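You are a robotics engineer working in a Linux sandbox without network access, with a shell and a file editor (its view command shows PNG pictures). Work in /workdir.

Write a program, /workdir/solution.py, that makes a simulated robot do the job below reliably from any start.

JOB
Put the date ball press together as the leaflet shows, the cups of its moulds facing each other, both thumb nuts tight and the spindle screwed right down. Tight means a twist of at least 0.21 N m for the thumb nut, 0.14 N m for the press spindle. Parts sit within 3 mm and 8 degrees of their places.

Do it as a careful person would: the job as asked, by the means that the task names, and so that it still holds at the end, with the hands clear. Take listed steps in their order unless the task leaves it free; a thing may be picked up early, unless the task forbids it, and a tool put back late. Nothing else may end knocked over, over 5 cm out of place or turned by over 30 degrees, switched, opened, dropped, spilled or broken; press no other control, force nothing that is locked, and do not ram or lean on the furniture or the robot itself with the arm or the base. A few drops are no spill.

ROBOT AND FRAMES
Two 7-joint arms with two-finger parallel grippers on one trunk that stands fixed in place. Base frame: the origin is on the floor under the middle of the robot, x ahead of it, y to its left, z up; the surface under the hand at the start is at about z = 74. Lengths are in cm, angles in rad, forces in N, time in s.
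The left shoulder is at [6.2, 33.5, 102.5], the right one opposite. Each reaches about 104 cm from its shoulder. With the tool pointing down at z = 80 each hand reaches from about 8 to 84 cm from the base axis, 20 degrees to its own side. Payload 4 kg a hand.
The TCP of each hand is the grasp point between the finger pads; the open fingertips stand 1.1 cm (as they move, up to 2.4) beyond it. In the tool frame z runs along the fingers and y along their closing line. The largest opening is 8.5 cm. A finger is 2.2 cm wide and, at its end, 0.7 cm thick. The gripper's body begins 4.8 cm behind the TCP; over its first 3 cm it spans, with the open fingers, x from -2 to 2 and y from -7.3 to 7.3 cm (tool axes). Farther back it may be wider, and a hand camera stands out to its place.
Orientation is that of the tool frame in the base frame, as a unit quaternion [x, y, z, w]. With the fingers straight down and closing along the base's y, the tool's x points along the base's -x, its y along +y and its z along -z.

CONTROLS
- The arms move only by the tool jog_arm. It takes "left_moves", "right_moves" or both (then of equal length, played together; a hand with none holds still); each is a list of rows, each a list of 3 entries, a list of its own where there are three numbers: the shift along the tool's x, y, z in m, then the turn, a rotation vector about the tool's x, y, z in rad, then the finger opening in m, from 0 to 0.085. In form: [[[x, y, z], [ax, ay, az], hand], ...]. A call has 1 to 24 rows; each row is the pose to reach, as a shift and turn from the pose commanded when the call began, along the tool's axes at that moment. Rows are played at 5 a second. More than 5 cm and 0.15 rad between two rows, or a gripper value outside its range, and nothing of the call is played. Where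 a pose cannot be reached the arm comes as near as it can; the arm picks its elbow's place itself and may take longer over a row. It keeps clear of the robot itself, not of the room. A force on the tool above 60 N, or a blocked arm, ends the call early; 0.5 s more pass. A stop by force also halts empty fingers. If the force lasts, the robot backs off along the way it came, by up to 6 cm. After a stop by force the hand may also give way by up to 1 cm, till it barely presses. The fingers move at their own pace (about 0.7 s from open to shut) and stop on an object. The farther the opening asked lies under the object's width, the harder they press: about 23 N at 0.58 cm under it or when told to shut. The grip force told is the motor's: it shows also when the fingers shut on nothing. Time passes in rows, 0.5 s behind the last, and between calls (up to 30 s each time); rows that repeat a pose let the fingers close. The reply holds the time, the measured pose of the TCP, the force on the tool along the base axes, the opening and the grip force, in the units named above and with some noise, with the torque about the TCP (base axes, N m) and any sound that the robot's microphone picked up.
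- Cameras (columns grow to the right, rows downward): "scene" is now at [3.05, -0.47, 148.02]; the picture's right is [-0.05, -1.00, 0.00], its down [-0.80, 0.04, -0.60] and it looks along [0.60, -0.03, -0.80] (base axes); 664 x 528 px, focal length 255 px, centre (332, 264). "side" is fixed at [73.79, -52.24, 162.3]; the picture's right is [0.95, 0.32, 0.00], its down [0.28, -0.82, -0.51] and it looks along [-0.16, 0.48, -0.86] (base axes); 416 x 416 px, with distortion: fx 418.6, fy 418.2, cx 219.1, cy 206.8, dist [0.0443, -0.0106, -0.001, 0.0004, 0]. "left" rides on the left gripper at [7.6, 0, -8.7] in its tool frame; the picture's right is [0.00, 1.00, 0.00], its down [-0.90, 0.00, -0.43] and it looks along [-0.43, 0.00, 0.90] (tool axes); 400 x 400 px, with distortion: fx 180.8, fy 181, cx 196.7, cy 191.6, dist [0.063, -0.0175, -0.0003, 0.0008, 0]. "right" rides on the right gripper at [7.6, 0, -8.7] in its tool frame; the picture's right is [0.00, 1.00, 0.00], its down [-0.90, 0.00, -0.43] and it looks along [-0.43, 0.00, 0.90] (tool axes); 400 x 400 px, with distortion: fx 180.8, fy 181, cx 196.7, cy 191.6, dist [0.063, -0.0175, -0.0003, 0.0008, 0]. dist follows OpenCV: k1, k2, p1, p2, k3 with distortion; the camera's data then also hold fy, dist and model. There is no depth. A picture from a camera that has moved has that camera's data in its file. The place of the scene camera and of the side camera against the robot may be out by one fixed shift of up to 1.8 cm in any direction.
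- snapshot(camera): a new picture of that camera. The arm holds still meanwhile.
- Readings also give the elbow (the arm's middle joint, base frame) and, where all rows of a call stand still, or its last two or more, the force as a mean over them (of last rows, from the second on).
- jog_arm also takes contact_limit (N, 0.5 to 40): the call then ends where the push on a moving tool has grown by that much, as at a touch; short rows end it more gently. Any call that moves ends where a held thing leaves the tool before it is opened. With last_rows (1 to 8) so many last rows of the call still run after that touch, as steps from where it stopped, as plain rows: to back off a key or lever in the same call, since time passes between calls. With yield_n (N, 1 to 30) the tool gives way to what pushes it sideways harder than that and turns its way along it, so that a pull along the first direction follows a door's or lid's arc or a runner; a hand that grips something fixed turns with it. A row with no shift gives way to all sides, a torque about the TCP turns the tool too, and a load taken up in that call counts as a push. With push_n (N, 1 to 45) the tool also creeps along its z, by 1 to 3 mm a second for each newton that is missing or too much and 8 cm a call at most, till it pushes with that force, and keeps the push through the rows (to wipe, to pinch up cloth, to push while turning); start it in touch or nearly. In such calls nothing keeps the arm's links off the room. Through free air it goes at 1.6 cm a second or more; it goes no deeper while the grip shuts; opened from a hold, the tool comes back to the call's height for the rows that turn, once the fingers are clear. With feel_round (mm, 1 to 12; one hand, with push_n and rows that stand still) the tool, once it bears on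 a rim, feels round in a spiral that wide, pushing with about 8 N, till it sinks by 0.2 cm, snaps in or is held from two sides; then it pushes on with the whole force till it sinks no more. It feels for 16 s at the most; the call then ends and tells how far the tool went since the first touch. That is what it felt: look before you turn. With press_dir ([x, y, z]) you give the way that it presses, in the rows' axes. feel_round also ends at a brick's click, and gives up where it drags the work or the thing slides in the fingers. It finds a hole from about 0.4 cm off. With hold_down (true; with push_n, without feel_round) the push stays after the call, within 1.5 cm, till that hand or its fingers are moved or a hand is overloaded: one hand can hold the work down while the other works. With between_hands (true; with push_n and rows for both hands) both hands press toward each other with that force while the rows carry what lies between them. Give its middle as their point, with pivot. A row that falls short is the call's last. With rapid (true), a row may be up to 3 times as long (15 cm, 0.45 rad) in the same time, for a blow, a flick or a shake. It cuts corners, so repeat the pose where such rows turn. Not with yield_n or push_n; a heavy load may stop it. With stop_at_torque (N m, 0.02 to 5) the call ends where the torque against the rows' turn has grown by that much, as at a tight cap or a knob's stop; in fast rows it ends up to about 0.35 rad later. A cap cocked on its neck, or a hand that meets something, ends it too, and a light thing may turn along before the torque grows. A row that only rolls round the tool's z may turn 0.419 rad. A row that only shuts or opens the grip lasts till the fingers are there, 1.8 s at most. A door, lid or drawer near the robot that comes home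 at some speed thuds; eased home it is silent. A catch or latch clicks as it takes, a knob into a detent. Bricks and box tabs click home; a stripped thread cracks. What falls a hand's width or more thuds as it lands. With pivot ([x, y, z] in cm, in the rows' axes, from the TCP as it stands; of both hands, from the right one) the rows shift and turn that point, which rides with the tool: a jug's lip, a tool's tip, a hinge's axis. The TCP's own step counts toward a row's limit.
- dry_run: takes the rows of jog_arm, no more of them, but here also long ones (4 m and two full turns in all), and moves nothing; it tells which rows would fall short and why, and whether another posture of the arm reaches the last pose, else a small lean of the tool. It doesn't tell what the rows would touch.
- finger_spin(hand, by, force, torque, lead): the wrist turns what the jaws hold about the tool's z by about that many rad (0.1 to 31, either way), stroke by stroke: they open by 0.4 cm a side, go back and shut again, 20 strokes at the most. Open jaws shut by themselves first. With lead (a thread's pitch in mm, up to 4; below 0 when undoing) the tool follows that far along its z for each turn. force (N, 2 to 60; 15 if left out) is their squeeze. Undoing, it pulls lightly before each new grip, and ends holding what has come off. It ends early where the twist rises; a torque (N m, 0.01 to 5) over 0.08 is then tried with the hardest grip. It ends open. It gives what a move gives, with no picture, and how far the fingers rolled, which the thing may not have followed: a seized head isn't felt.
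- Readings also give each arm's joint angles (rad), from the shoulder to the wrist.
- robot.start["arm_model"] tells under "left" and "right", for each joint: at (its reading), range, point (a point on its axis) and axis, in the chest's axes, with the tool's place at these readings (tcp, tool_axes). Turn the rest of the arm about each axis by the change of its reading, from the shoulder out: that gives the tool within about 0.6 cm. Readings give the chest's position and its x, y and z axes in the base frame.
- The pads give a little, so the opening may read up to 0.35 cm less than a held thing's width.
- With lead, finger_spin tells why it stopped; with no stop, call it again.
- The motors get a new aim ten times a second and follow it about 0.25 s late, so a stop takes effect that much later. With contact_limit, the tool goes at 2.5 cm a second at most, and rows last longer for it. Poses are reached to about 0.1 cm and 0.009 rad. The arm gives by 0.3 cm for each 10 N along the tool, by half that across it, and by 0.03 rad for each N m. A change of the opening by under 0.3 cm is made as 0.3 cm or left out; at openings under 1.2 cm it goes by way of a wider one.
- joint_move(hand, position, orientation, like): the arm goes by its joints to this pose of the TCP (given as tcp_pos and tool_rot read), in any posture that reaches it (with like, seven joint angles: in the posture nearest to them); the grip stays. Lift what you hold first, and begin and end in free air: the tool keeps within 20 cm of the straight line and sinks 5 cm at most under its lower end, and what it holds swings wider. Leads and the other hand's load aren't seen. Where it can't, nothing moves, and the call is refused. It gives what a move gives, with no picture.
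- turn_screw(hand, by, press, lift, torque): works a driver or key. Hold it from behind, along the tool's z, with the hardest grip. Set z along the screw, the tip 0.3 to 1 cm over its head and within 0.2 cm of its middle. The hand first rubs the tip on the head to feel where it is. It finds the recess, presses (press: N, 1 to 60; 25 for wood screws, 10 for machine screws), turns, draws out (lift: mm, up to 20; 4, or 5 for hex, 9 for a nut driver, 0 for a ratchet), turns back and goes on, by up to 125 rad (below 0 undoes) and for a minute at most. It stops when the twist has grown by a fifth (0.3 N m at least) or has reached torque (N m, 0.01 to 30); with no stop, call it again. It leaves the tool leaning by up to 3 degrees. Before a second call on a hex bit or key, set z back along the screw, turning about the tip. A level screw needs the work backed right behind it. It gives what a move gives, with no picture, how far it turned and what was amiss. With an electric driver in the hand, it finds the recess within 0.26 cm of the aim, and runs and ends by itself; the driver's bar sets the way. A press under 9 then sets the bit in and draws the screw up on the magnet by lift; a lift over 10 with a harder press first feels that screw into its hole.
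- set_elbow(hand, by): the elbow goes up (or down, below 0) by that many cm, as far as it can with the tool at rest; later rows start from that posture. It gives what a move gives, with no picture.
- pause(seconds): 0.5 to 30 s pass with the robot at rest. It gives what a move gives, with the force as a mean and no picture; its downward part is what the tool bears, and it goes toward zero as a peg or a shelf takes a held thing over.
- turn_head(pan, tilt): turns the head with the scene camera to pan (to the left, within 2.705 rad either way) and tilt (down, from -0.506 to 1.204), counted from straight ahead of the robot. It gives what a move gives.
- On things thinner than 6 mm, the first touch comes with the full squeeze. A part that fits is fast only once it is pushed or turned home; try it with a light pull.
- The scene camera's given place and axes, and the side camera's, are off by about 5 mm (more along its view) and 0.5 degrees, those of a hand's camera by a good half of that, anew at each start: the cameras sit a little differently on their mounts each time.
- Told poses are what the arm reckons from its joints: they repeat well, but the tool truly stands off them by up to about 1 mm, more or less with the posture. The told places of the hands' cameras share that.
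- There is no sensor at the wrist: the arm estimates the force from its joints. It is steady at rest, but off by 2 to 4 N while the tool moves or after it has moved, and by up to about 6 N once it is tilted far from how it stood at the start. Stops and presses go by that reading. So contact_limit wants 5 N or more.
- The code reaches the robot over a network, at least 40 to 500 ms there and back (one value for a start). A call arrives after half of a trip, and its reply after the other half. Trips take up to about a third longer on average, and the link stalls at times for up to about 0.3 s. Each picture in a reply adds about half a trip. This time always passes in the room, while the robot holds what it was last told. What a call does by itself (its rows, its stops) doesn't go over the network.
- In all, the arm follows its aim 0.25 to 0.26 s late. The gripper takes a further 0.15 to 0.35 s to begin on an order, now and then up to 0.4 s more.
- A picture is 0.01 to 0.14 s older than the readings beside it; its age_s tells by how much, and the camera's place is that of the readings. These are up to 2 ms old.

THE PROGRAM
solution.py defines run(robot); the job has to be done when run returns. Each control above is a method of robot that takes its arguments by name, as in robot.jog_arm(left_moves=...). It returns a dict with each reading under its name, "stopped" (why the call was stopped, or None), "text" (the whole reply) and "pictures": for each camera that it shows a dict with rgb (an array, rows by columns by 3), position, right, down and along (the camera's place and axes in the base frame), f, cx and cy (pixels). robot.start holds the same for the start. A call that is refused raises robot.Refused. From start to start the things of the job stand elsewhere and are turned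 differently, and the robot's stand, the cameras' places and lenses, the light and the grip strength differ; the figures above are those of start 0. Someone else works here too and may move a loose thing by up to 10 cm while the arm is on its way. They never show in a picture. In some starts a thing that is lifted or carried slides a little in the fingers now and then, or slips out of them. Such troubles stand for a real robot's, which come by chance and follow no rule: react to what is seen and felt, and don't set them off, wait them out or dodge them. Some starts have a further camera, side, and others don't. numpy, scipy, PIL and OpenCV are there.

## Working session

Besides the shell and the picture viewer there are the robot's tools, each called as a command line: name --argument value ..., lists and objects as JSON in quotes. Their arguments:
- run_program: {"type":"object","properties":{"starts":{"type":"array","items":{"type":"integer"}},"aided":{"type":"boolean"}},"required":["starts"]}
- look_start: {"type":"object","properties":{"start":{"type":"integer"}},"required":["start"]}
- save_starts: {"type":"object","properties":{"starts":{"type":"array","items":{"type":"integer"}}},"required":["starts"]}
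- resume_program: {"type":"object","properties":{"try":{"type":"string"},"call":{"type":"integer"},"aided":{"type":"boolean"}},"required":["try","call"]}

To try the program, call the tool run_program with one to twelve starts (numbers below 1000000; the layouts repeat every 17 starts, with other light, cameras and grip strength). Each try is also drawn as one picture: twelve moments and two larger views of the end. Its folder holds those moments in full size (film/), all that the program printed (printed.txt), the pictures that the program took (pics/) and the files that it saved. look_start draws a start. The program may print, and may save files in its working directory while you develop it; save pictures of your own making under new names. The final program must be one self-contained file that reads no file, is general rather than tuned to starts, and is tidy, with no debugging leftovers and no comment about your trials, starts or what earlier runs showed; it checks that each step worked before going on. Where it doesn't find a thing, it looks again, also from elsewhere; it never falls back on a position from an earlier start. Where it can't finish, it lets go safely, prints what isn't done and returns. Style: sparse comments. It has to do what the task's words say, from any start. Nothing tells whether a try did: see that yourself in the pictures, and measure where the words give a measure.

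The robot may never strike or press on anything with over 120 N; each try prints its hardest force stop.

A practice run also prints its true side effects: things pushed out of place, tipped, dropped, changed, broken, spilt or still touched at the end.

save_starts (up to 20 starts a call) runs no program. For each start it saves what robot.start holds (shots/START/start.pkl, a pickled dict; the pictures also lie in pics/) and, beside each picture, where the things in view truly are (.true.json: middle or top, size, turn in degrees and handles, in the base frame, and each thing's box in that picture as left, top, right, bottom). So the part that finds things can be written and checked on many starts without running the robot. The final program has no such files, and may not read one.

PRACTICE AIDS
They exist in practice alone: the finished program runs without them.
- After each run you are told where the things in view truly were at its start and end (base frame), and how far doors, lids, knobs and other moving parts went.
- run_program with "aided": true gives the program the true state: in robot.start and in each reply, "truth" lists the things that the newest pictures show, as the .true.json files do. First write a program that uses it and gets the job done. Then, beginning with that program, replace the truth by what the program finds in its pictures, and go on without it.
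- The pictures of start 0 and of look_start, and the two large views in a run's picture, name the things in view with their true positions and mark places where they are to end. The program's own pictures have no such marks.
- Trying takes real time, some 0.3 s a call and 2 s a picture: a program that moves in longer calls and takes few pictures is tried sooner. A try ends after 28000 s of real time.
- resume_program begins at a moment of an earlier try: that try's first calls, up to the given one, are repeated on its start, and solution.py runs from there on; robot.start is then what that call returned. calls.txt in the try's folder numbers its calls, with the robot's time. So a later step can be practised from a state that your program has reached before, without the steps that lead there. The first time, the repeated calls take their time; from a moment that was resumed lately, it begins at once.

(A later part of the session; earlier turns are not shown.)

View /workdir/tmp/m.png

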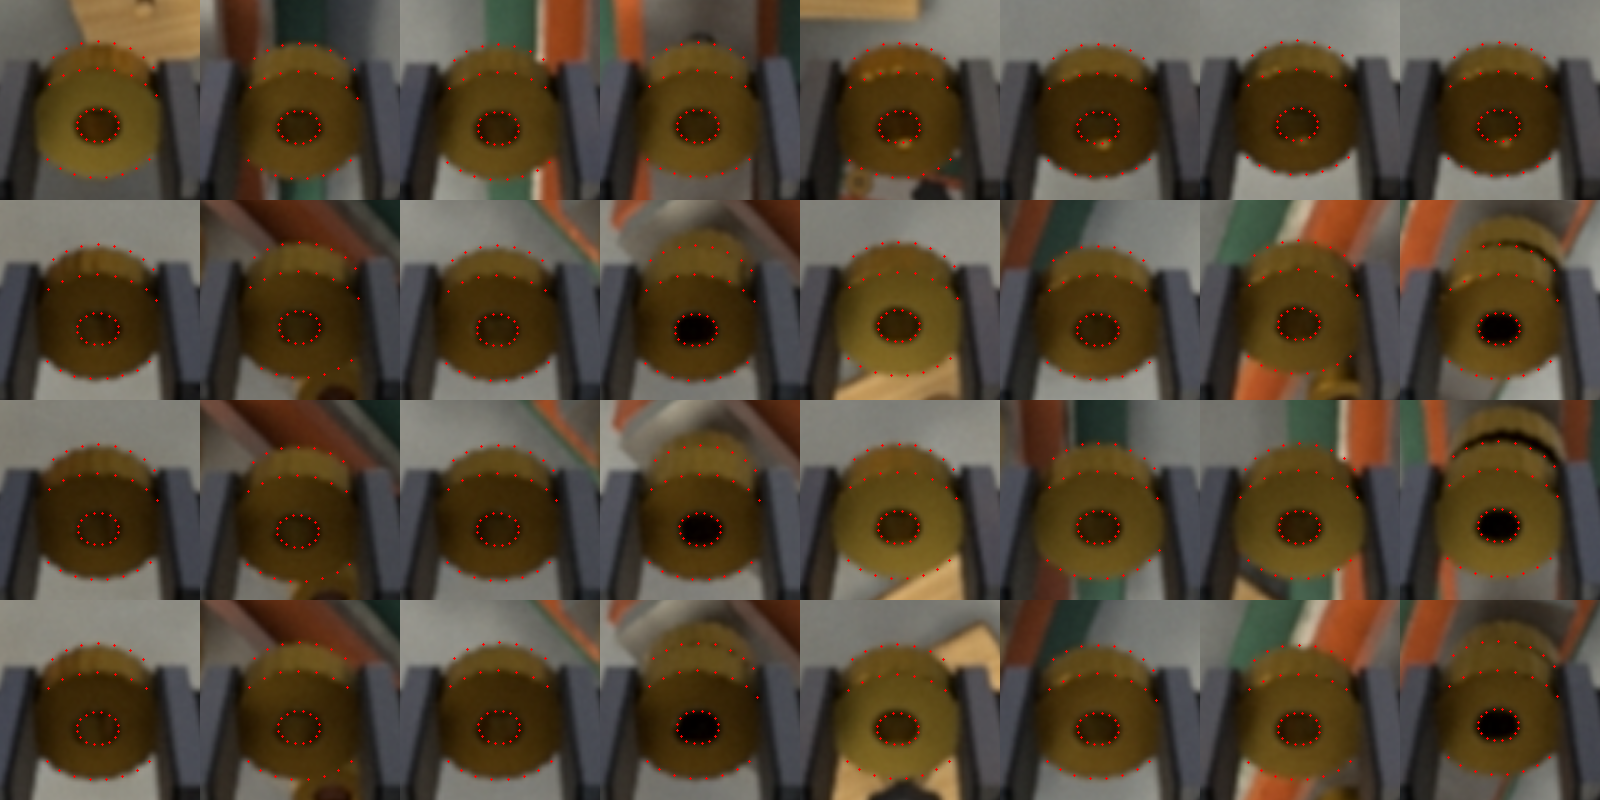

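```bash
cd /workdir; wc dev/src/*.py; cat dev/src/a_geom.py dev/src/b_shapes.py
```

```text
  112   334  2870 dev/src/a_geom.py
  214  1332 10085 dev/src/b_shapes.py
  321  1957 16057 dev/src/c_vision.py
  174  1146  9188 dev/src/d_scene.py
  286  1515 13316 dev/src/e_arm.py
   82   523  4023 dev/src/f_grasp.py
  382  1990 18052 dev/src/g_job.py
 1571  8797 73591 total
"""Assembles the date ball press. Lengths are in cm, in the base frame unless named otherwise."""
from functools import cached_property, lru_cache
from typing import NamedTuple

import cv2
import numpy as np
from scipy import ndimage
from scipy.linalg import block_diag
from scipy.spatial.transform import Rotation

X, Y, UP = np.eye(3)
TABLE = 74.0
rad = np.radians


class Trouble(Exception):
    """A step went wrong; it may be tried again."""


class Lost(Exception):
    """A thing is nowhere to be seen."""


# ---------------------------------------------------------------- geometry

def unit(v):
    v = np.asarray(v, float)
    return v / np.maximum(np.linalg.norm(v, axis=-1, keepdims=True), 1e-12)


def turn(w):
    return Rotation.from_rotvec(w).as_matrix()


def turn_between(a, b):
    axis = np.cross(a, b)
    if np.linalg.norm(axis) < 1e-9:
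        axis = np.cross(a, X if abs(a[0]) < 0.9 else Y)
    return turn(unit(axis) * angle(a, b))


def ramp(value, zero, one):
    return np.clip((value - zero) / (one - zero), 0, 1)


def steps(first, last, spacing):
    """The middles of equal pieces of an interval."""
    n = max(1, round(abs(last - first) / spacing))
    return first + (np.arange(n) + 0.5) * (last - first) / n


def grid(*ranges):
    return np.stack(np.meshgrid(*ranges, indexing="ij"), -1).reshape(-1, len(ranges)).astype(float)


def angle(a, b):
    return float(np.arccos(np.clip(unit(a) @ unit(b), -1, 1)))


def heading(yaw):
    return np.array([np.cos(yaw), np.sin(yaw), 0.0])


def pointing_down(yaw, pitch=0.0):
    """Tool axes; the camera looks along the yaw, and a positive pitch raises it."""
    return turn(yaw * UP) @ np.diag([-1.0, 1.0, -1.0]) @ turn(pitch * Y)


class Pose:
    def __init__(self, p=(0, 0, 0), R=np.eye(3)):
        self.p, self.R = np.array(p, float), np.array(R, float)

    def __call__(self, points):
        return np.asarray(points, float) @ self.R.T + self.p

    def __matmul__(self, other):
        return Pose(self(other.p), self.R @ other.R)

    def __add__(self, shift):
        return Pose(self.p + shift, self.R)

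    def back(self, distance):
        return self + -distance * self.axis

    @property
    def inverse(self):
        return Pose(-self.R.T @ self.p, self.R.T)

    @property
    def axis(self):
        return self.R[:, 2]

    @property
    def yaw(self):
        return float(np.arctan2(self.R[1, 0], self.R[0, 0]))

    @property
    def tilt(self):
        return angle(self.axis, UP)

    def nudged(self, step):
        return Pose(self.p + step[:3], turn(step[3:]) @ self.R)

    def step_to(self, other):
        return np.r_[other.p - self.p, Rotation.from_matrix(other.R @ self.R.T).as_rotvec()]

    def distance(self, other):
        return float(np.linalg.norm(other.p - self.p))


def level(x, y, z, yaw=0.0):
    return Pose([x, y, z], turn(yaw * UP))


# ---------------------------------------------------------------- shapes

# A solid is a row: middle (3), axes (9), half sizes (3), and 1 for a cylinder about its z or 0 for a box.
def solid(middle, size, is_round=False, R=np.eye(3)):
    return np.r_[middle, np.ravel(R), np.asarray(size) / 2, is_round][None]


def moved(solids, pose):
    axes = (pose.R @ solids[:, 3:12].reshape(-1, 3, 3)).reshape(-1, 9)
    return np.c_[pose(solids[:, :3]), axes, solids[:, 12:]]


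def grown(solids, by):
    return solids + np.r_[np.zeros(12), by, by, by, 0]


def corners(solids):
    box = grid([-1, 0, 1], [-1, 0, 1], [-1, 1])
    disc = np.c_[unit(box[:, :2]), box[:, 2]]
    local = np.where(solids[:, 15, None, None] > 0, disc, box) * solids[:, None, 12:15]
    return (local @ solids[:, 3:12].reshape(-1, 3, 3).transpose(0, 2, 1) + solids[:, None, :3]).reshape(-1, 3)


def within(points, solids):
    """The points in the frame of each solid: solids by points by 3."""
    return (points[None] - solids[:, None, :3]) @ solids[:, 3:12].reshape(-1, 3, 3)


def distances(points, solids):
    """Signed distance from each point to the nearest solid."""
    local, is_round = within(points, solids), solids[:, 15] > 0
    out = np.abs(local) - solids[:, None, 12:15]
    out[is_round, :, 0] = np.hypot(local[is_round, :, 0], local[is_round, :, 1]) - solids[is_round, 12:13]
    out[is_round, :, 1] = -1e3
    return (np.linalg.norm(np.maximum(out, 0), axis=2) + np.minimum(out.max(2), 0)).min(0, initial=1e3)


def hidden(points, eye, solids):
    """Which points lie behind a solid, seen from the eye."""
    start, half, is_round = within(eye[None], solids), solids[:, None, 12:15], solids[:, 15] > 0
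    ray = within(points, solids) - start + 1e-9
    near, far = (-np.sign(ray) * half - start) / ray, (np.sign(ray) * half - start) / ray
    near, far = near.max(2), far.min(2)
    s, d = start[is_round, :, :2], ray[is_round, :, :2]
    a, b = (d * d).sum(2), (s * d).sum(2)
    root = np.sqrt(np.maximum(b * b - a * ((s * s).sum(2) - half[is_round, :, 0] ** 2), 0))
    near[is_round] = np.maximum(near[is_round], (-b - root) / a)
    far[is_round] = np.minimum(far[is_round], (-b + root) / a)
    return (np.maximum(near, 0) < np.minimum(far, 1)).any(0)


COLOURS = GREY, BRASS, ORANGE, GREEN, WOOD, BLACK, SPECK = range(7)


class Shape:
    """Solids, edge points (place, tangent, outward, radius of a rounded edge, weight) and coloured skin points."""

    def __init__(self, spacing=0.5, coiled=False):
        self.spacing, self.coiled = spacing, coiled
        self.solids, self.cores = np.zeros((0, 16)), np.zeros((0, 16))
        self.edges, self.skin = np.zeros((0, 11)), np.zeros((0, 4))

    def _edge(self, points, tangents, weight, outward=(0, 0, 0), radius=0.0):
        rows = np.zeros((len(points), 11))
        rows[:, :3], rows[:, 3:6], rows[:, 6:] = points, unit(tangents), [*outward, radius, weight]
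        self.edges = np.vstack([self.edges, rows])

    def _body(self, body, skin, colour, shrink=0.06):
        self.solids, self.cores = np.vstack([self.solids, body]), np.vstack([self.cores, grown(body, -shrink)])
        if colour is not None:
            self.skin = np.vstack([self.skin, np.c_[skin, np.full(len(skin), colour)]])
        return self

    def line(self, a, b, weight=1.0, outward=(0, 0, 0), radius=0.0):
        a, b = np.array(a, float), np.array(b, float)
        along = steps(0, 1, self.spacing / np.linalg.norm(b - a))
        for r in {radius, -radius}:
            self._edge(a + along[:, None] * (b - a), b - a, weight, outward, r)
        return self

    def ring(self, x, z, diameter, weight=1.0, y=0.0, lobes=0.0):
        t = steps(0, 2 * np.pi, min(2 * min(self.spacing, 0.5) / diameter, 0.4))
        r = diameter / 2 + lobes * (np.cos(6 * t) - 1)
        points = np.c_[x + r * np.cos(t), y + r * np.sin(t), np.full(len(t), z)]
        self._edge(points, np.roll(points, -1, 0) - np.roll(points, 1, 0), weight)
        return self

    def box(self, length, width, low, high, colour, rounding=0.0, under=0.3):
        middle, size, skin = np.array([0, 0, (low + high) / 2]), np.array([length, width, high - low]), []
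        for k, axis in enumerate(np.eye(3)):
            for corner in grid(*[[0] if i == k else [-1, 1] for i in range(3)]):
                ends = [middle + (corner + end * axis) * (size / 2 - rounding) for end in (-1, 1)]
                self.line(*ends, 1.0 if corner[2] > 0 else under, unit(corner) * (rounding > 0), rounding)
            skin.append(middle + grid(*[[-s / 2, s / 2] if i == k else steps(-s / 2, s / 2, 2.5 * self.spacing)
                                        for i, s in enumerate(size)]))
        return self._body(solid(middle, size), np.vstack(skin), colour, 0.06 + rounding / 3)

    def cylinder(self, x, low, high, diameter, colour, top=1.0, side=1.0, bottom=1.0, y=0.0, lobes=0.0):
        r = diameter / 2 - lobes
        self.ring(x, high, diameter, top, y, lobes).ring(x, low, diameter, bottom, y, lobes)
        self.line([x, y, low], [x, y, high], side, radius=r)
        t, z = grid(steps(0, 2 * np.pi, 0.8), np.r_[low, steps(low, high, 1.2), high]).T
        reach = np.where((z == low) | (z == high), 0.68 * r, r - lobes)
        body = solid([x, y, (low + high) / 2], [2 * r, 2 * r, high - low], True)
        return self._body(body, np.c_[x + reach * np.cos(t), y + reach * np.sin(t), z], colour, 0.06 + lobes)

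    def add(self, other, pose):
        e = other.edges
        edges = np.c_[pose(e[:, :3]), e[:, 3:6] @ pose.R.T, e[:, 6:9] @ pose.R.T, e[:, 9], e[:, 10] * (not other.coiled)]
        self.edges = np.vstack([self.edges, edges])
        self.skin = np.vstack([self.skin, np.c_[pose(other.skin[:, :3]), other.skin[:, 3]]])
        self.solids = np.vstack([self.solids, moved(other.solids, pose)])
        self.cores = np.vstack([self.cores, moved(other.cores, pose)])
        return self

    def depth(self, R):
        """How far the shape reaches below its origin when turned by R."""
        return float(-(np.vstack([self.edges[:, :3], corners(self.solids)]) @ R[2]).min())


POST, STUD_TOP, SHOULDER, PLATE = 7.8, 12.3, 9.8, 1.8


def base_shape():
    shape = Shape(0.7).box(22, 10, 0, PLATE, GREEN, rounding=0.3, under=1.0)
    for x in (-POST, POST):
        shape.cylinder(x, PLATE, SHOULDER, 1.2, None, top=0.3, side=0.2, bottom=0.0)
        shape.cylinder(x, SHOULDER, STUD_TOP, 0.8, None, top=0.6, side=0.6, bottom=0.0)
    return shape


def plate_shape(width, thickness, hole, colour, cups=0):
    """A mould or the bar; cups is the side (1 top, -1 underside) that has them."""
    shape = Shape(0.7).box(18.8, width, -thickness / 2, thickness / 2, colour)
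    for x, side in grid([-POST, POST], [-1, 1]):
        shape.ring(x, side * thickness / 2, hole)
    for x in (-4, 0, 4) if cups else ():
        shape.ring(x, cups * thickness / 2, 3.4)
    return shape


def spring_shape():
    shape = Shape(0.3, coiled=True).cylinder(0, -1.2, 1.2, 1.75, SPECK, top=0.6, side=0.3, bottom=0.6)
    for z in steps(-1.1, 1.1, 0.25):
        shape.ring(0, z, 1.75)
    return shape.ring(0, 1.2, 1.25, 0.6).ring(0, -1.2, 1.25, 0.6)


def nut_shape():
    shape = Shape(0.35).cylinder(0, -0.5, 0.5, 2.8, BRASS, side=0.7, bottom=0.7)
    return shape.cylinder(0, -1.0, -0.5, 1.6, BRASS, top=0.2).ring(0, 0.5, 0.85, 0.7).ring(0, -1.0, 0.85, 0.7)


def spindle_shape():
    shape = Shape(0.45).cylinder(0, -0.7, 0.7, 4.6, BLACK, top=0.8, side=0.5, bottom=0.8, lobes=0.16)
    shape.cylinder(0, -1.3, -0.7, 1.9, BLACK, top=0.0, side=0.5, bottom=0.5)
    return shape.cylinder(0, -5.9, -1.3, 1.0, GREY, top=0.0, side=1.5)


def peg_board_shape():
    shape = Shape(1.2).box(25, 17, 0, 1, WOOD).add(HOLDER, level(-7.5, 0, 0))
    for y in (-4, 4):
        shape.cylinder(8, 1, 2.2, 0.9, None, top=0.3, side=0.0, bottom=0.0, y=y)
    return shape


def leaflet_shape():
    sheet = Shape(1.5).box(29.7, 42, -0.4, 0, GREY, under=0.0)
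    return Shape().add(sheet, Pose([7.1, 0, 13.3], turn(-rad(62) * Y)))


HOLDER = Shape(0.35).cylinder(0, 1, 3.2, 3.1, WOOD, top=0.7, side=0.3, bottom=0.2).ring(0, 3.2, 1.2, 2.0)
SHAPES = {
    "leaflet": leaflet_shape(),
    "mould board": Shape(1.2).box(25, 22, 0, 1, WOOD),
    "peg board": peg_board_shape(),
    "holder": HOLDER,
    "base": base_shape(),
    "lower mould": plate_shape(5, 2.2, 1.33, GREY, cups=1),
    "upper mould": plate_shape(5, 2.2, 1.33, ORANGE, cups=-1).cylinder(0, 1.1, 1.4, 2.4, GREY, side=0, bottom=0),
    "bar": plate_shape(3, 1.2, 0.9, GREY).cylinder(0, 0.6, 1.6, 2.4, BRASS, side=0.5, bottom=0.3).ring(0, 1.6, 1.15, 0.5),
    "spindle": spindle_shape(),
    "nut": nut_shape(),
    "spring": spring_shape(),
}


def tip_length(gap):
    return -3.25 + np.sqrt(5.7 ** 2 - (gap / 2 - 0.52) ** 2)


@lru_cache(maxsize=64)
def hand_solids(gap):
    """In the tool frame: twelve solids of the fingers and palm, then the body, camera and wrist."""
    inner, tip = gap / 2, tip_length(gap)
    rows = []
    for side in (-1, 1):
        for depth, y0, y1, z0, z1 in ((2.2, inner, inner + 0.75, tip - 0.8, tip),
                                      (2.2, inner, inner + 1.3, tip - 3.8, tip - 0.8),
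                                      (2.6, inner + 0.3, inner + 2.0, tip - 5.0, tip - 3.6),
                                      (2.6, inner + 1.0, inner + 3.0, tip - 9.0, tip - 4.3)):
            rows.append(solid([0, side * (y0 + y1) / 2, (z0 + z1) / 2], [depth, y1 - y0, z1 - z0]))
        a, b = np.array([0, side * 1.3, -7.5]), np.array([0, side * (inner + 0.7), tip - 4.4])
        rows.append(solid((a + b) / 2, [3.9, 1.3, np.linalg.norm(b - a)], R=turn_between(UP, b - a)))
    rows += [solid([0, 0, -6.3], [1.8, 4.4, 3]),
             solid([0, 0, -7.7], [4, 8.6, 4.6]),
             solid([0, 0, -12.5], [7.6, 7.6, 9], True),
             solid([-4.5, 0, -10.15], [2.2, 3.5, 4.5]),
             solid([3, 0, -15], [9, 9, 4]),
             solid([0, 0, -27], [9.4, 9.4, 20], True),
             solid([7.97, 0, -9.9], [2.3, 2.3, 3.1], R=turn(-0.46 * Y))]
    return np.vstack(rows)
```

```bash
cd /workdir; cat dev/src/c_vision.py
```

```text
# ---------------------------------------------------------------- vision

class Camera:
    """A hand camera; its mount is the correction to the told pose."""

    def __init__(self):
        self.mount = Pose()


class Sight:
    """What an eye sees of a shape."""

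    def outline(self, shape, pose, cover):
        """The visible edge points of a shape, their pixels, their normals in the picture and their weights."""
        edges = shape.edges[shape.edges[:, 10] > 0]
        points, tangents, outward = pose(edges[:, :3]), edges[:, 3:6] @ pose.R.T, edges[:, 6:9] @ pose.R.T
        limb = unit(np.cross(tangents, points - self.eye.p)) * np.sign(edges[:, 9:10])
        points = points + limb * np.abs(edges[:, 9:10])
        keep = (limb * outward).sum(1) >= 0.7 * np.linalg.norm(outward, axis=1)
        keep[keep] = self.shows(points[keep], np.vstack([moved(shape.cores, pose), cover]))
        points, uv = points[keep], self.project(points[keep])
        along = (self.project(points + 0.05 * tangents[keep]) - uv) / 0.05
        weights = edges[keep, 10] * np.minimum(np.linalg.norm(along, axis=1) / self.scale(pose.p), 1)
        return points, uv, unit(along[:, ::-1] * [1, -1]), weights

    def patches(self, shape, pose, cover):
        """The pixels and colours of the visible skin points of a shape."""
        points = pose(shape.skin[:, :3])
        keep = self.shows(points, np.vstack([moved(shape.cores, pose), cover]))
        return self.project(points[keep]), shape.skin[keep, 3].astype(int)


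class View(Sight):
    """One picture of a hand camera, with the pose of the hand that took it."""

    def __init__(self, picture, camera, tool, gap):
        self.rgb, self.camera, self.tool = np.asarray(picture["rgb"], np.uint8), camera, tool
        axes = np.array([picture["right"], picture["down"], picture["along"]], float).T
        self.told = Pose(picture["position"], Rotation.from_matrix(axes).as_matrix())
        self.focal = np.array([picture["f"], picture.get("fy", picture["f"])], float)
        self.centre = np.array([picture["cx"], picture["cy"]], float)
        self.distortion = np.array(picture.get("dist", np.zeros(5)), float)
        self.size = np.array(self.rgb.shape[1::-1])
        self.hand = moved(grown(hand_solids(round(gap, 1))[:12], 0.15), tool)

    @property
    def eye(self):
        return self.told @ self.camera.mount

    def project(self, points):
        local = self.eye.inverse(points)
        depth = np.maximum(local[..., 2], 0.55 * np.hypot(local[..., 0], local[..., 1]) + 1e-6)
        x, y = local[..., 0] / depth, local[..., 1] / depth
        k1, k2, p1, p2, k3 = self.distortion
        r = x * x + y * y
        gain = 1 + r * (k1 + r * (k2 + r * k3))
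        bent = [x * gain + 2 * p1 * x * y + p2 * (r + 2 * x * x), y * gain + p1 * (r + 2 * y * y) + 2 * p2 * x * y]
        return np.stack(bent, -1) * self.focal + self.centre

    def slopes(self, points):
        """Pixels per cm of motion: points by 2 by 3."""
        return (self.project(points[:, None] + 0.01 * np.eye(3)) - self.project(points)[:, None]).transpose(0, 2, 1) * 100

    def scale(self, point):
        return self.focal[0] / max(self.eye.inverse(point)[2], 5.0)

    def shows(self, points, cover):
        uv = self.project(points)
        seen = ((uv > 4) & (uv < self.size - 5)).all(1)
        seen[seen] = ~hidden(points[seen], self.eye.p, np.vstack([cover, self.hand]))
        return seen

    def mask(self, solids):
        """1 where neither the solids nor the hand are in the picture."""
        mask = np.ones(self.rgb.shape[:2], np.float32)
        for row in np.vstack([solids, self.hand]):
            cv2.fillConvexPoly(mask, cv2.convexHull(self.project(corners(row[None])).astype(np.int32)), 0)
        return mask

    @cached_property
    def smooth(self):
        return blurred(self.rgb.astype(np.float32), 0.7)

    @cached_property
    def tones(self):
        """Log brightness and two log colour ratios, all against the grey of the table."""
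        red, green, blue = np.log(self.smooth + 4).transpose(2, 0, 1)
        tones = np.dstack([(red + green + blue) / 3, red - green, green - blue])
        grey = (np.hypot(tones[..., 1], tones[..., 2]) < 0.25) & (tones[..., 0] > 4.1)
        return tones - (np.median(tones[grey], axis=0) if grey.mean() > 0.05 else np.float32([4.9, 0, 0]))

    @cached_property
    def colours(self):
        light, red, yellow = self.tones.transpose(2, 0, 1)
        grey = ramp(np.hypot(red, yellow), 0.36, 0.2)
        cm = self.focal[0] / (self.eye.p[2] - TABLE)
        edges = edge_directions(self.tones, 1.5)
        tangle = blurred(np.linalg.norm(edges, axis=2), 0.7 * cm) - np.linalg.norm(blurred(edges, 0.7 * cm), axis=2)
        maps = [grey,
                ramp(yellow - red, 0.28, 0.5) * ramp(red, -0.1, 0.05),
                ramp(red, 0.32, 0.48) * ramp(yellow - red, 0.45, 0.25),
                ramp(red, -0.06, -0.18),
                ramp(red + yellow, 0.22, 0.4) * ramp(np.abs(red - 0.19), 0.24, 0.15),
                grey * ramp(light, -0.25, -0.65),
                ramp(tangle * blurred(ramp(np.hypot(red, yellow), 0.42, 0.25), 0.4 * cm), 0.05, 0.3)]
        return (np.array(maps) * 255).astype(np.uint8)

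    @cached_property
    def edge_field(self):
        return blurred(edge_directions(self.tones), 1.2)

    @cached_property
    def coil_field(self):
        light = np.log(self.rgb.astype(np.float32) + 4).mean(2)
        return blurred(edge_directions(np.dstack([2 * (light - blurred(light, 1.2)), 0 * light])), 1.2)

    def seek(self, uv, normals, reach):
        """Offset along each normal to the likeliest edge within reach (pixels), and how clear that edge is."""
        offsets = np.arange(-np.ceil(reach) - 1.5, np.ceil(reach) + 1.6, 0.5)
        across, along = normals[:, None, None], (normals[:, ::-1] * [1, -1])[:, None, None]
        at = uv[:, None, None] + offsets[:, None] * across + np.array([-1.0, 0, 1])[:, None, None] * along
        strips = sample(self.smooth, at.reshape(len(uv), -1, 2)).reshape(len(uv), 3, -1, 3).mean(1)
        change = strips[:, 2:] - strips[:, :-2]
        change = np.linalg.norm(2 * change - change.mean(2, keepdims=True), axis=2) / np.sqrt(3)
        inner, offsets = change[:, 1:-1], offsets[2:-2]
        contrast = inner / (strips[:, 2:-2].mean(2) + 25)
        peaks = (inner >= change[:, :-2]) & (inner > change[:, 2:])
        best = (peaks * np.sqrt(np.minimum(contrast, 0.15)) * np.exp(-(offsets / reach) ** 2)).argmax(1)
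        rows = np.arange(len(uv))
        before, top, after = (change[rows, best + k] for k in range(3))
        fraction = np.clip((before - after) / np.minimum(2 * (before - 2 * top + after), -1e-6), -1, 1)
        return offsets[best] + fraction / 2, peaks[rows, best] * ramp(contrast[rows, best], 0.012, 0.05)

    def pixel_index(self, uv):
        u, v = np.clip(np.rint(uv), 0, self.size - 1).astype(int).transpose(-1, *range(uv.ndim - 1))
        return v, u


def sample(image, uv):
    return cv2.remap(image, uv.astype(np.float32), None, cv2.INTER_LINEAR, borderMode=cv2.BORDER_REPLICATE)


def blurred(image, sigma):
    return cv2.GaussianBlur(image, (0, 0), sigma)


def doubled(normals):
    return np.c_[normals[:, 0] ** 2 - normals[:, 1] ** 2, 2 * normals[:, 0] * normals[:, 1]]


def thinned(uv, weights):
    """Weights by which edge points that fall together count once."""
    return weights / np.exp(-((uv[:, None] - uv) ** 2).sum(2) / 3.4).sum(1)


def edge_directions(tones, grain=0.0):
    """Edge direction as a doubled angle, so that both polarities agree; its length saturates with contrast."""
    gx, gy = (cv2.Sobel(tones, cv2.CV_32F, *order) / 8 for order in ((1, 0), (0, 1)))
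    field = np.dstack([(gx * gx - gy * gy).sum(2), 2 * (gx * gy).sum(2)])
    strength = np.sqrt((gx * gx + gy * gy).sum(2, keepdims=True))
    excess = np.maximum(strength - grain * np.median(strength), 0)
    return field / (strength ** 2 + 1e-9) * excess / (excess + 0.06)


def trust(spread, axes=np.eye(3)):
    """The weight of a prior pose that may be off by these shifts along the axes and turns about them."""
    both = np.kron(np.eye(2), axes)
    return both @ np.diag(np.asarray(spread, float) ** -2) @ both.T


NOTHING = np.zeros((0, 16))
FREE = trust([3, 3, 3, 0.6, 0.6, 0.6])
LEVEL = trust([3, 3, 0.02, 0.001, 0.001, 0.6])


def edge_equations(view, shape, pose, cover, reach):
    """Points, gradients, residuals and weights that pull a shape's outline onto the picture's edges."""
    points, uv, normals, weights = view.outline(shape, pose, cover)
    if not len(points):
        return points, points, weights, weights
    pixels = max(reach * view.scale(pose.p), 1.5)
    offsets, clear = view.seek(uv, normals, pixels)
    gradients = (normals[:, :, None] * view.slopes(points)).sum(1)
    return points, gradients, offsets, weights * clear / (1 + (2.5 * offsets / pixels) ** 2)


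def refine(shape, pose, views, cover, stiffness):
    """Fits a shape's edges to the views, held near the given pose by the stiffness."""
    prior = pose
    for reach in (0.6, 0.45, 0.3, 0.3, 0.2, 0.2):
        H, b = stiffness, stiffness @ pose.step_to(prior)
        for view in views:
            points, gradients, offsets, weights = edge_equations(view, shape, pose, cover, reach)
            J = np.c_[gradients, np.cross(points - pose.p, gradients)]
            H, b = H + J.T @ (J * weights[:, None]), b + J.T @ (weights * offsets)
        pose = pose.nudged(np.linalg.solve(H, b))
    return pose


def agreement(shape, pose, views, cover):
    """From 0 to 1, how well edges and colours bear a pose out."""
    edges, total, colours = 0.0, 0.0, []
    for view in views:
        _, uv, normals, weights = view.outline(shape, pose, cover)
        if len(uv):
            weights, (offsets, clear) = thinned(uv, weights), view.seek(uv, normals, 2.0)
            aligned = ramp((view.edge_field[view.pixel_index(uv)] * doubled(normals)).sum(1), -0.05, 0.1)
            edges += weights @ (clear * aligned * np.exp(-(offsets / 1.3) ** 2))
            total += weights.sum()
        uv, kinds = view.patches(shape, pose, cover)
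        colours += list(view.colours[(kinds, *view.pixel_index(uv))] / 255)
    return edges / max(total, 12) * float(ramp(np.mean(colours), 0.1, 0.8)) if colours else 0.0


def sweep(shape, pose, shifts, views, cover):
    """The best of many shifts of a pose, with a rough score."""
    edges, colours, total, count = np.zeros(len(shifts)), np.zeros(len(shifts)), 1e-6, 1e-6
    for view in views:
        moves = (view.project(pose.p + shifts) - view.project(pose.p))[:, None]
        _, uv, normals, weights = view.outline(shape, pose, cover)
        weights, field = thinned(uv, weights), view.coil_field if shape.coiled else view.edge_field
        edges += (field[view.pixel_index(uv + moves)] * doubled(normals)).sum(2) @ weights
        uv, kinds = view.patches(shape, pose, cover)
        colours += view.colours[(kinds, *view.pixel_index(uv + moves))].sum(1) / 255
        total, count = total + weights.sum(), count + len(uv)
    scores = edges / max(total, 12) * colours / count
    return scores.max(), pose + shifts[scores.argmax()]


def settle(shape, guesses, shifts, views, cover, stiffness, tried=5):
    """Searches round each guess and refines the most promising; gives (agreement, pose) pairs, best first."""
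    rough = sorted((sweep(shape, guess, shifts, views, cover) for guess in guesses), key=lambda r: -r[0])
    if shape.coiled:
        fine = [sweep(shape, pose, shifts / 5, views, cover) for _, pose in rough[:tried]]
        return sorted(((min(2.5 * score, 1.0), pose) for score, pose in fine), key=lambda r: -r[0])
    poses = [refine(shape, pose, views, cover, stiffness) for _, pose in rough[:tried]]
    return sorted(((agreement(shape, pose, views, cover), pose) for pose in poses), key=lambda r: -r[0])


def calibrate(shape, pose, views, cover):
    """Fits the mount of the views' camera together with the pose of the level shape that they show."""
    camera, prior = views[0].camera, pose
    stiffness = block_diag(LEVEL / 9, trust([0.2, 0.2, 0.2, 0.004, 0.004, 0.004]))
    for reach in (0.8, 0.8, 0.6, 0.5, 0.4, 0.3, 0.2, 0.2, 0.15, 0.15):
        H, b = stiffness, stiffness @ np.r_[pose.step_to(prior), camera.mount.step_to(Pose())]
        for view in views:
            points, gradients, offsets, weights = edge_equations(view, shape, pose, cover, reach)
            J = np.c_[gradients, np.cross(points - pose.p, gradients),
                      -gradients @ view.told.R, -np.cross(points - view.eye.p, gradients) @ view.told.R]
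            H, b = H + J.T @ (J * weights[:, None]) / 4, b + J.T @ (weights * offsets) / 4
        step = np.linalg.solve(H, b)
        pose, camera.mount = pose.nudged(step[:6]), camera.mount.nudged(step[6:])
    return pose


class Overhead(Sight):
    CELL = 0.25
    eye = Pose([0, 0, 1000])

    def project(self, points):
        return points[..., :2] / self.CELL

    def scale(self, point):
        return 1 / self.CELL

    def shows(self, points, cover):
        return ~hidden(points, self.eye.p, cover)


class Plan(Overhead):
    """Edges and colours of several views, laid onto a level plane."""

    def __init__(self, views, region, height, cover):
        self.corner = np.array(region[0], float)
        nx, ny = np.ceil((np.array(region[1]) - self.corner) / (4 * self.CELL)).astype(int)
        points = np.c_[self.corner + (4 * grid(range(ny), range(nx))[:, ::-1] + 1.5) * self.CELL, np.full(nx * ny, height)]
        self.edges, self.colours, total = 0, 0, 1e-9
        for view in views:
            ray = view.eye.p - points
            weight = (unit(ray)[:, 2] ** 2 * 25 / np.linalg.norm(ray, axis=1)) ** 3
            coarse = np.c_[view.project(points), weight].reshape(ny, nx, 3).astype(np.float32)
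            fine = cv2.resize(coarse, None, fx=4, fy=4)
            uv = fine[..., :2]
            weight = (fine[..., 2] * ((uv > 3) & (uv < view.size - 4)).all(2) * sample(view.mask(cover), uv))[..., None]
            self.edges = self.edges + weight * edge_directions(sample(view.tones, uv))
            self.colours = self.colours + weight * np.dstack([sample(c, uv) for c in view.colours])
            total = total + weight
        self.edges = blurred(self.edges / total, 1.0)
        self.colours /= 255 * total

    @staticmethod
    def gather(image, uv, weights):
        half = int(np.abs(uv).max()) + 1
        kernel = np.zeros((2 * half + 1,) * 2, np.float32)
        np.add.at(kernel, tuple(np.rint(uv[:, ::-1] + half).astype(int).T), weights)
        return cv2.filter2D(image, -1, kernel, borderType=cv2.BORDER_CONSTANT)

    def match(self, shape, R):
        """For each cell, how much it looks like the shape in this attitude."""
        _, uv, normals, weights = self.outline(shape, Pose(R=R), NOTHING)
        kernels = doubled(normals).T * weights / weights.sum()
        score = np.maximum(sum(self.gather(self.edges[..., k], uv, kernels[k]) for k in range(2)), 0)
        uv, kinds = self.patches(shape, Pose(R=R), NOTHING)
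        for kind in set(kinds):
            chosen = uv[kinds == kind]
            share = self.gather(self.colours[..., kind], chosen, 1 / len(chosen))
            score *= (0.03 + np.maximum(share, 0)) ** (1 / len(set(kinds)))
        return score

    def peaks(self, shape, attitudes, count):
        """The likeliest places of a shape: score, (x, y) and attitude."""
        best, which = np.zeros(self.edges.shape[:2], np.float32), np.zeros(self.edges.shape[:2], int)
        for k, R in enumerate(attitudes):
            score = self.match(shape, R)
            which[score > best] = k
            best = np.maximum(best, score)
        cells = np.argwhere((best == ndimage.maximum_filter(best, 13)) & (best > 0.01))
        cells = sorted(map(tuple, cells), key=lambda cell: -best[cell])[:count]
        return [(best[cell], self.corner + np.array(cell[::-1]) * self.CELL, attitudes[which[cell]]) for cell in cells]
```

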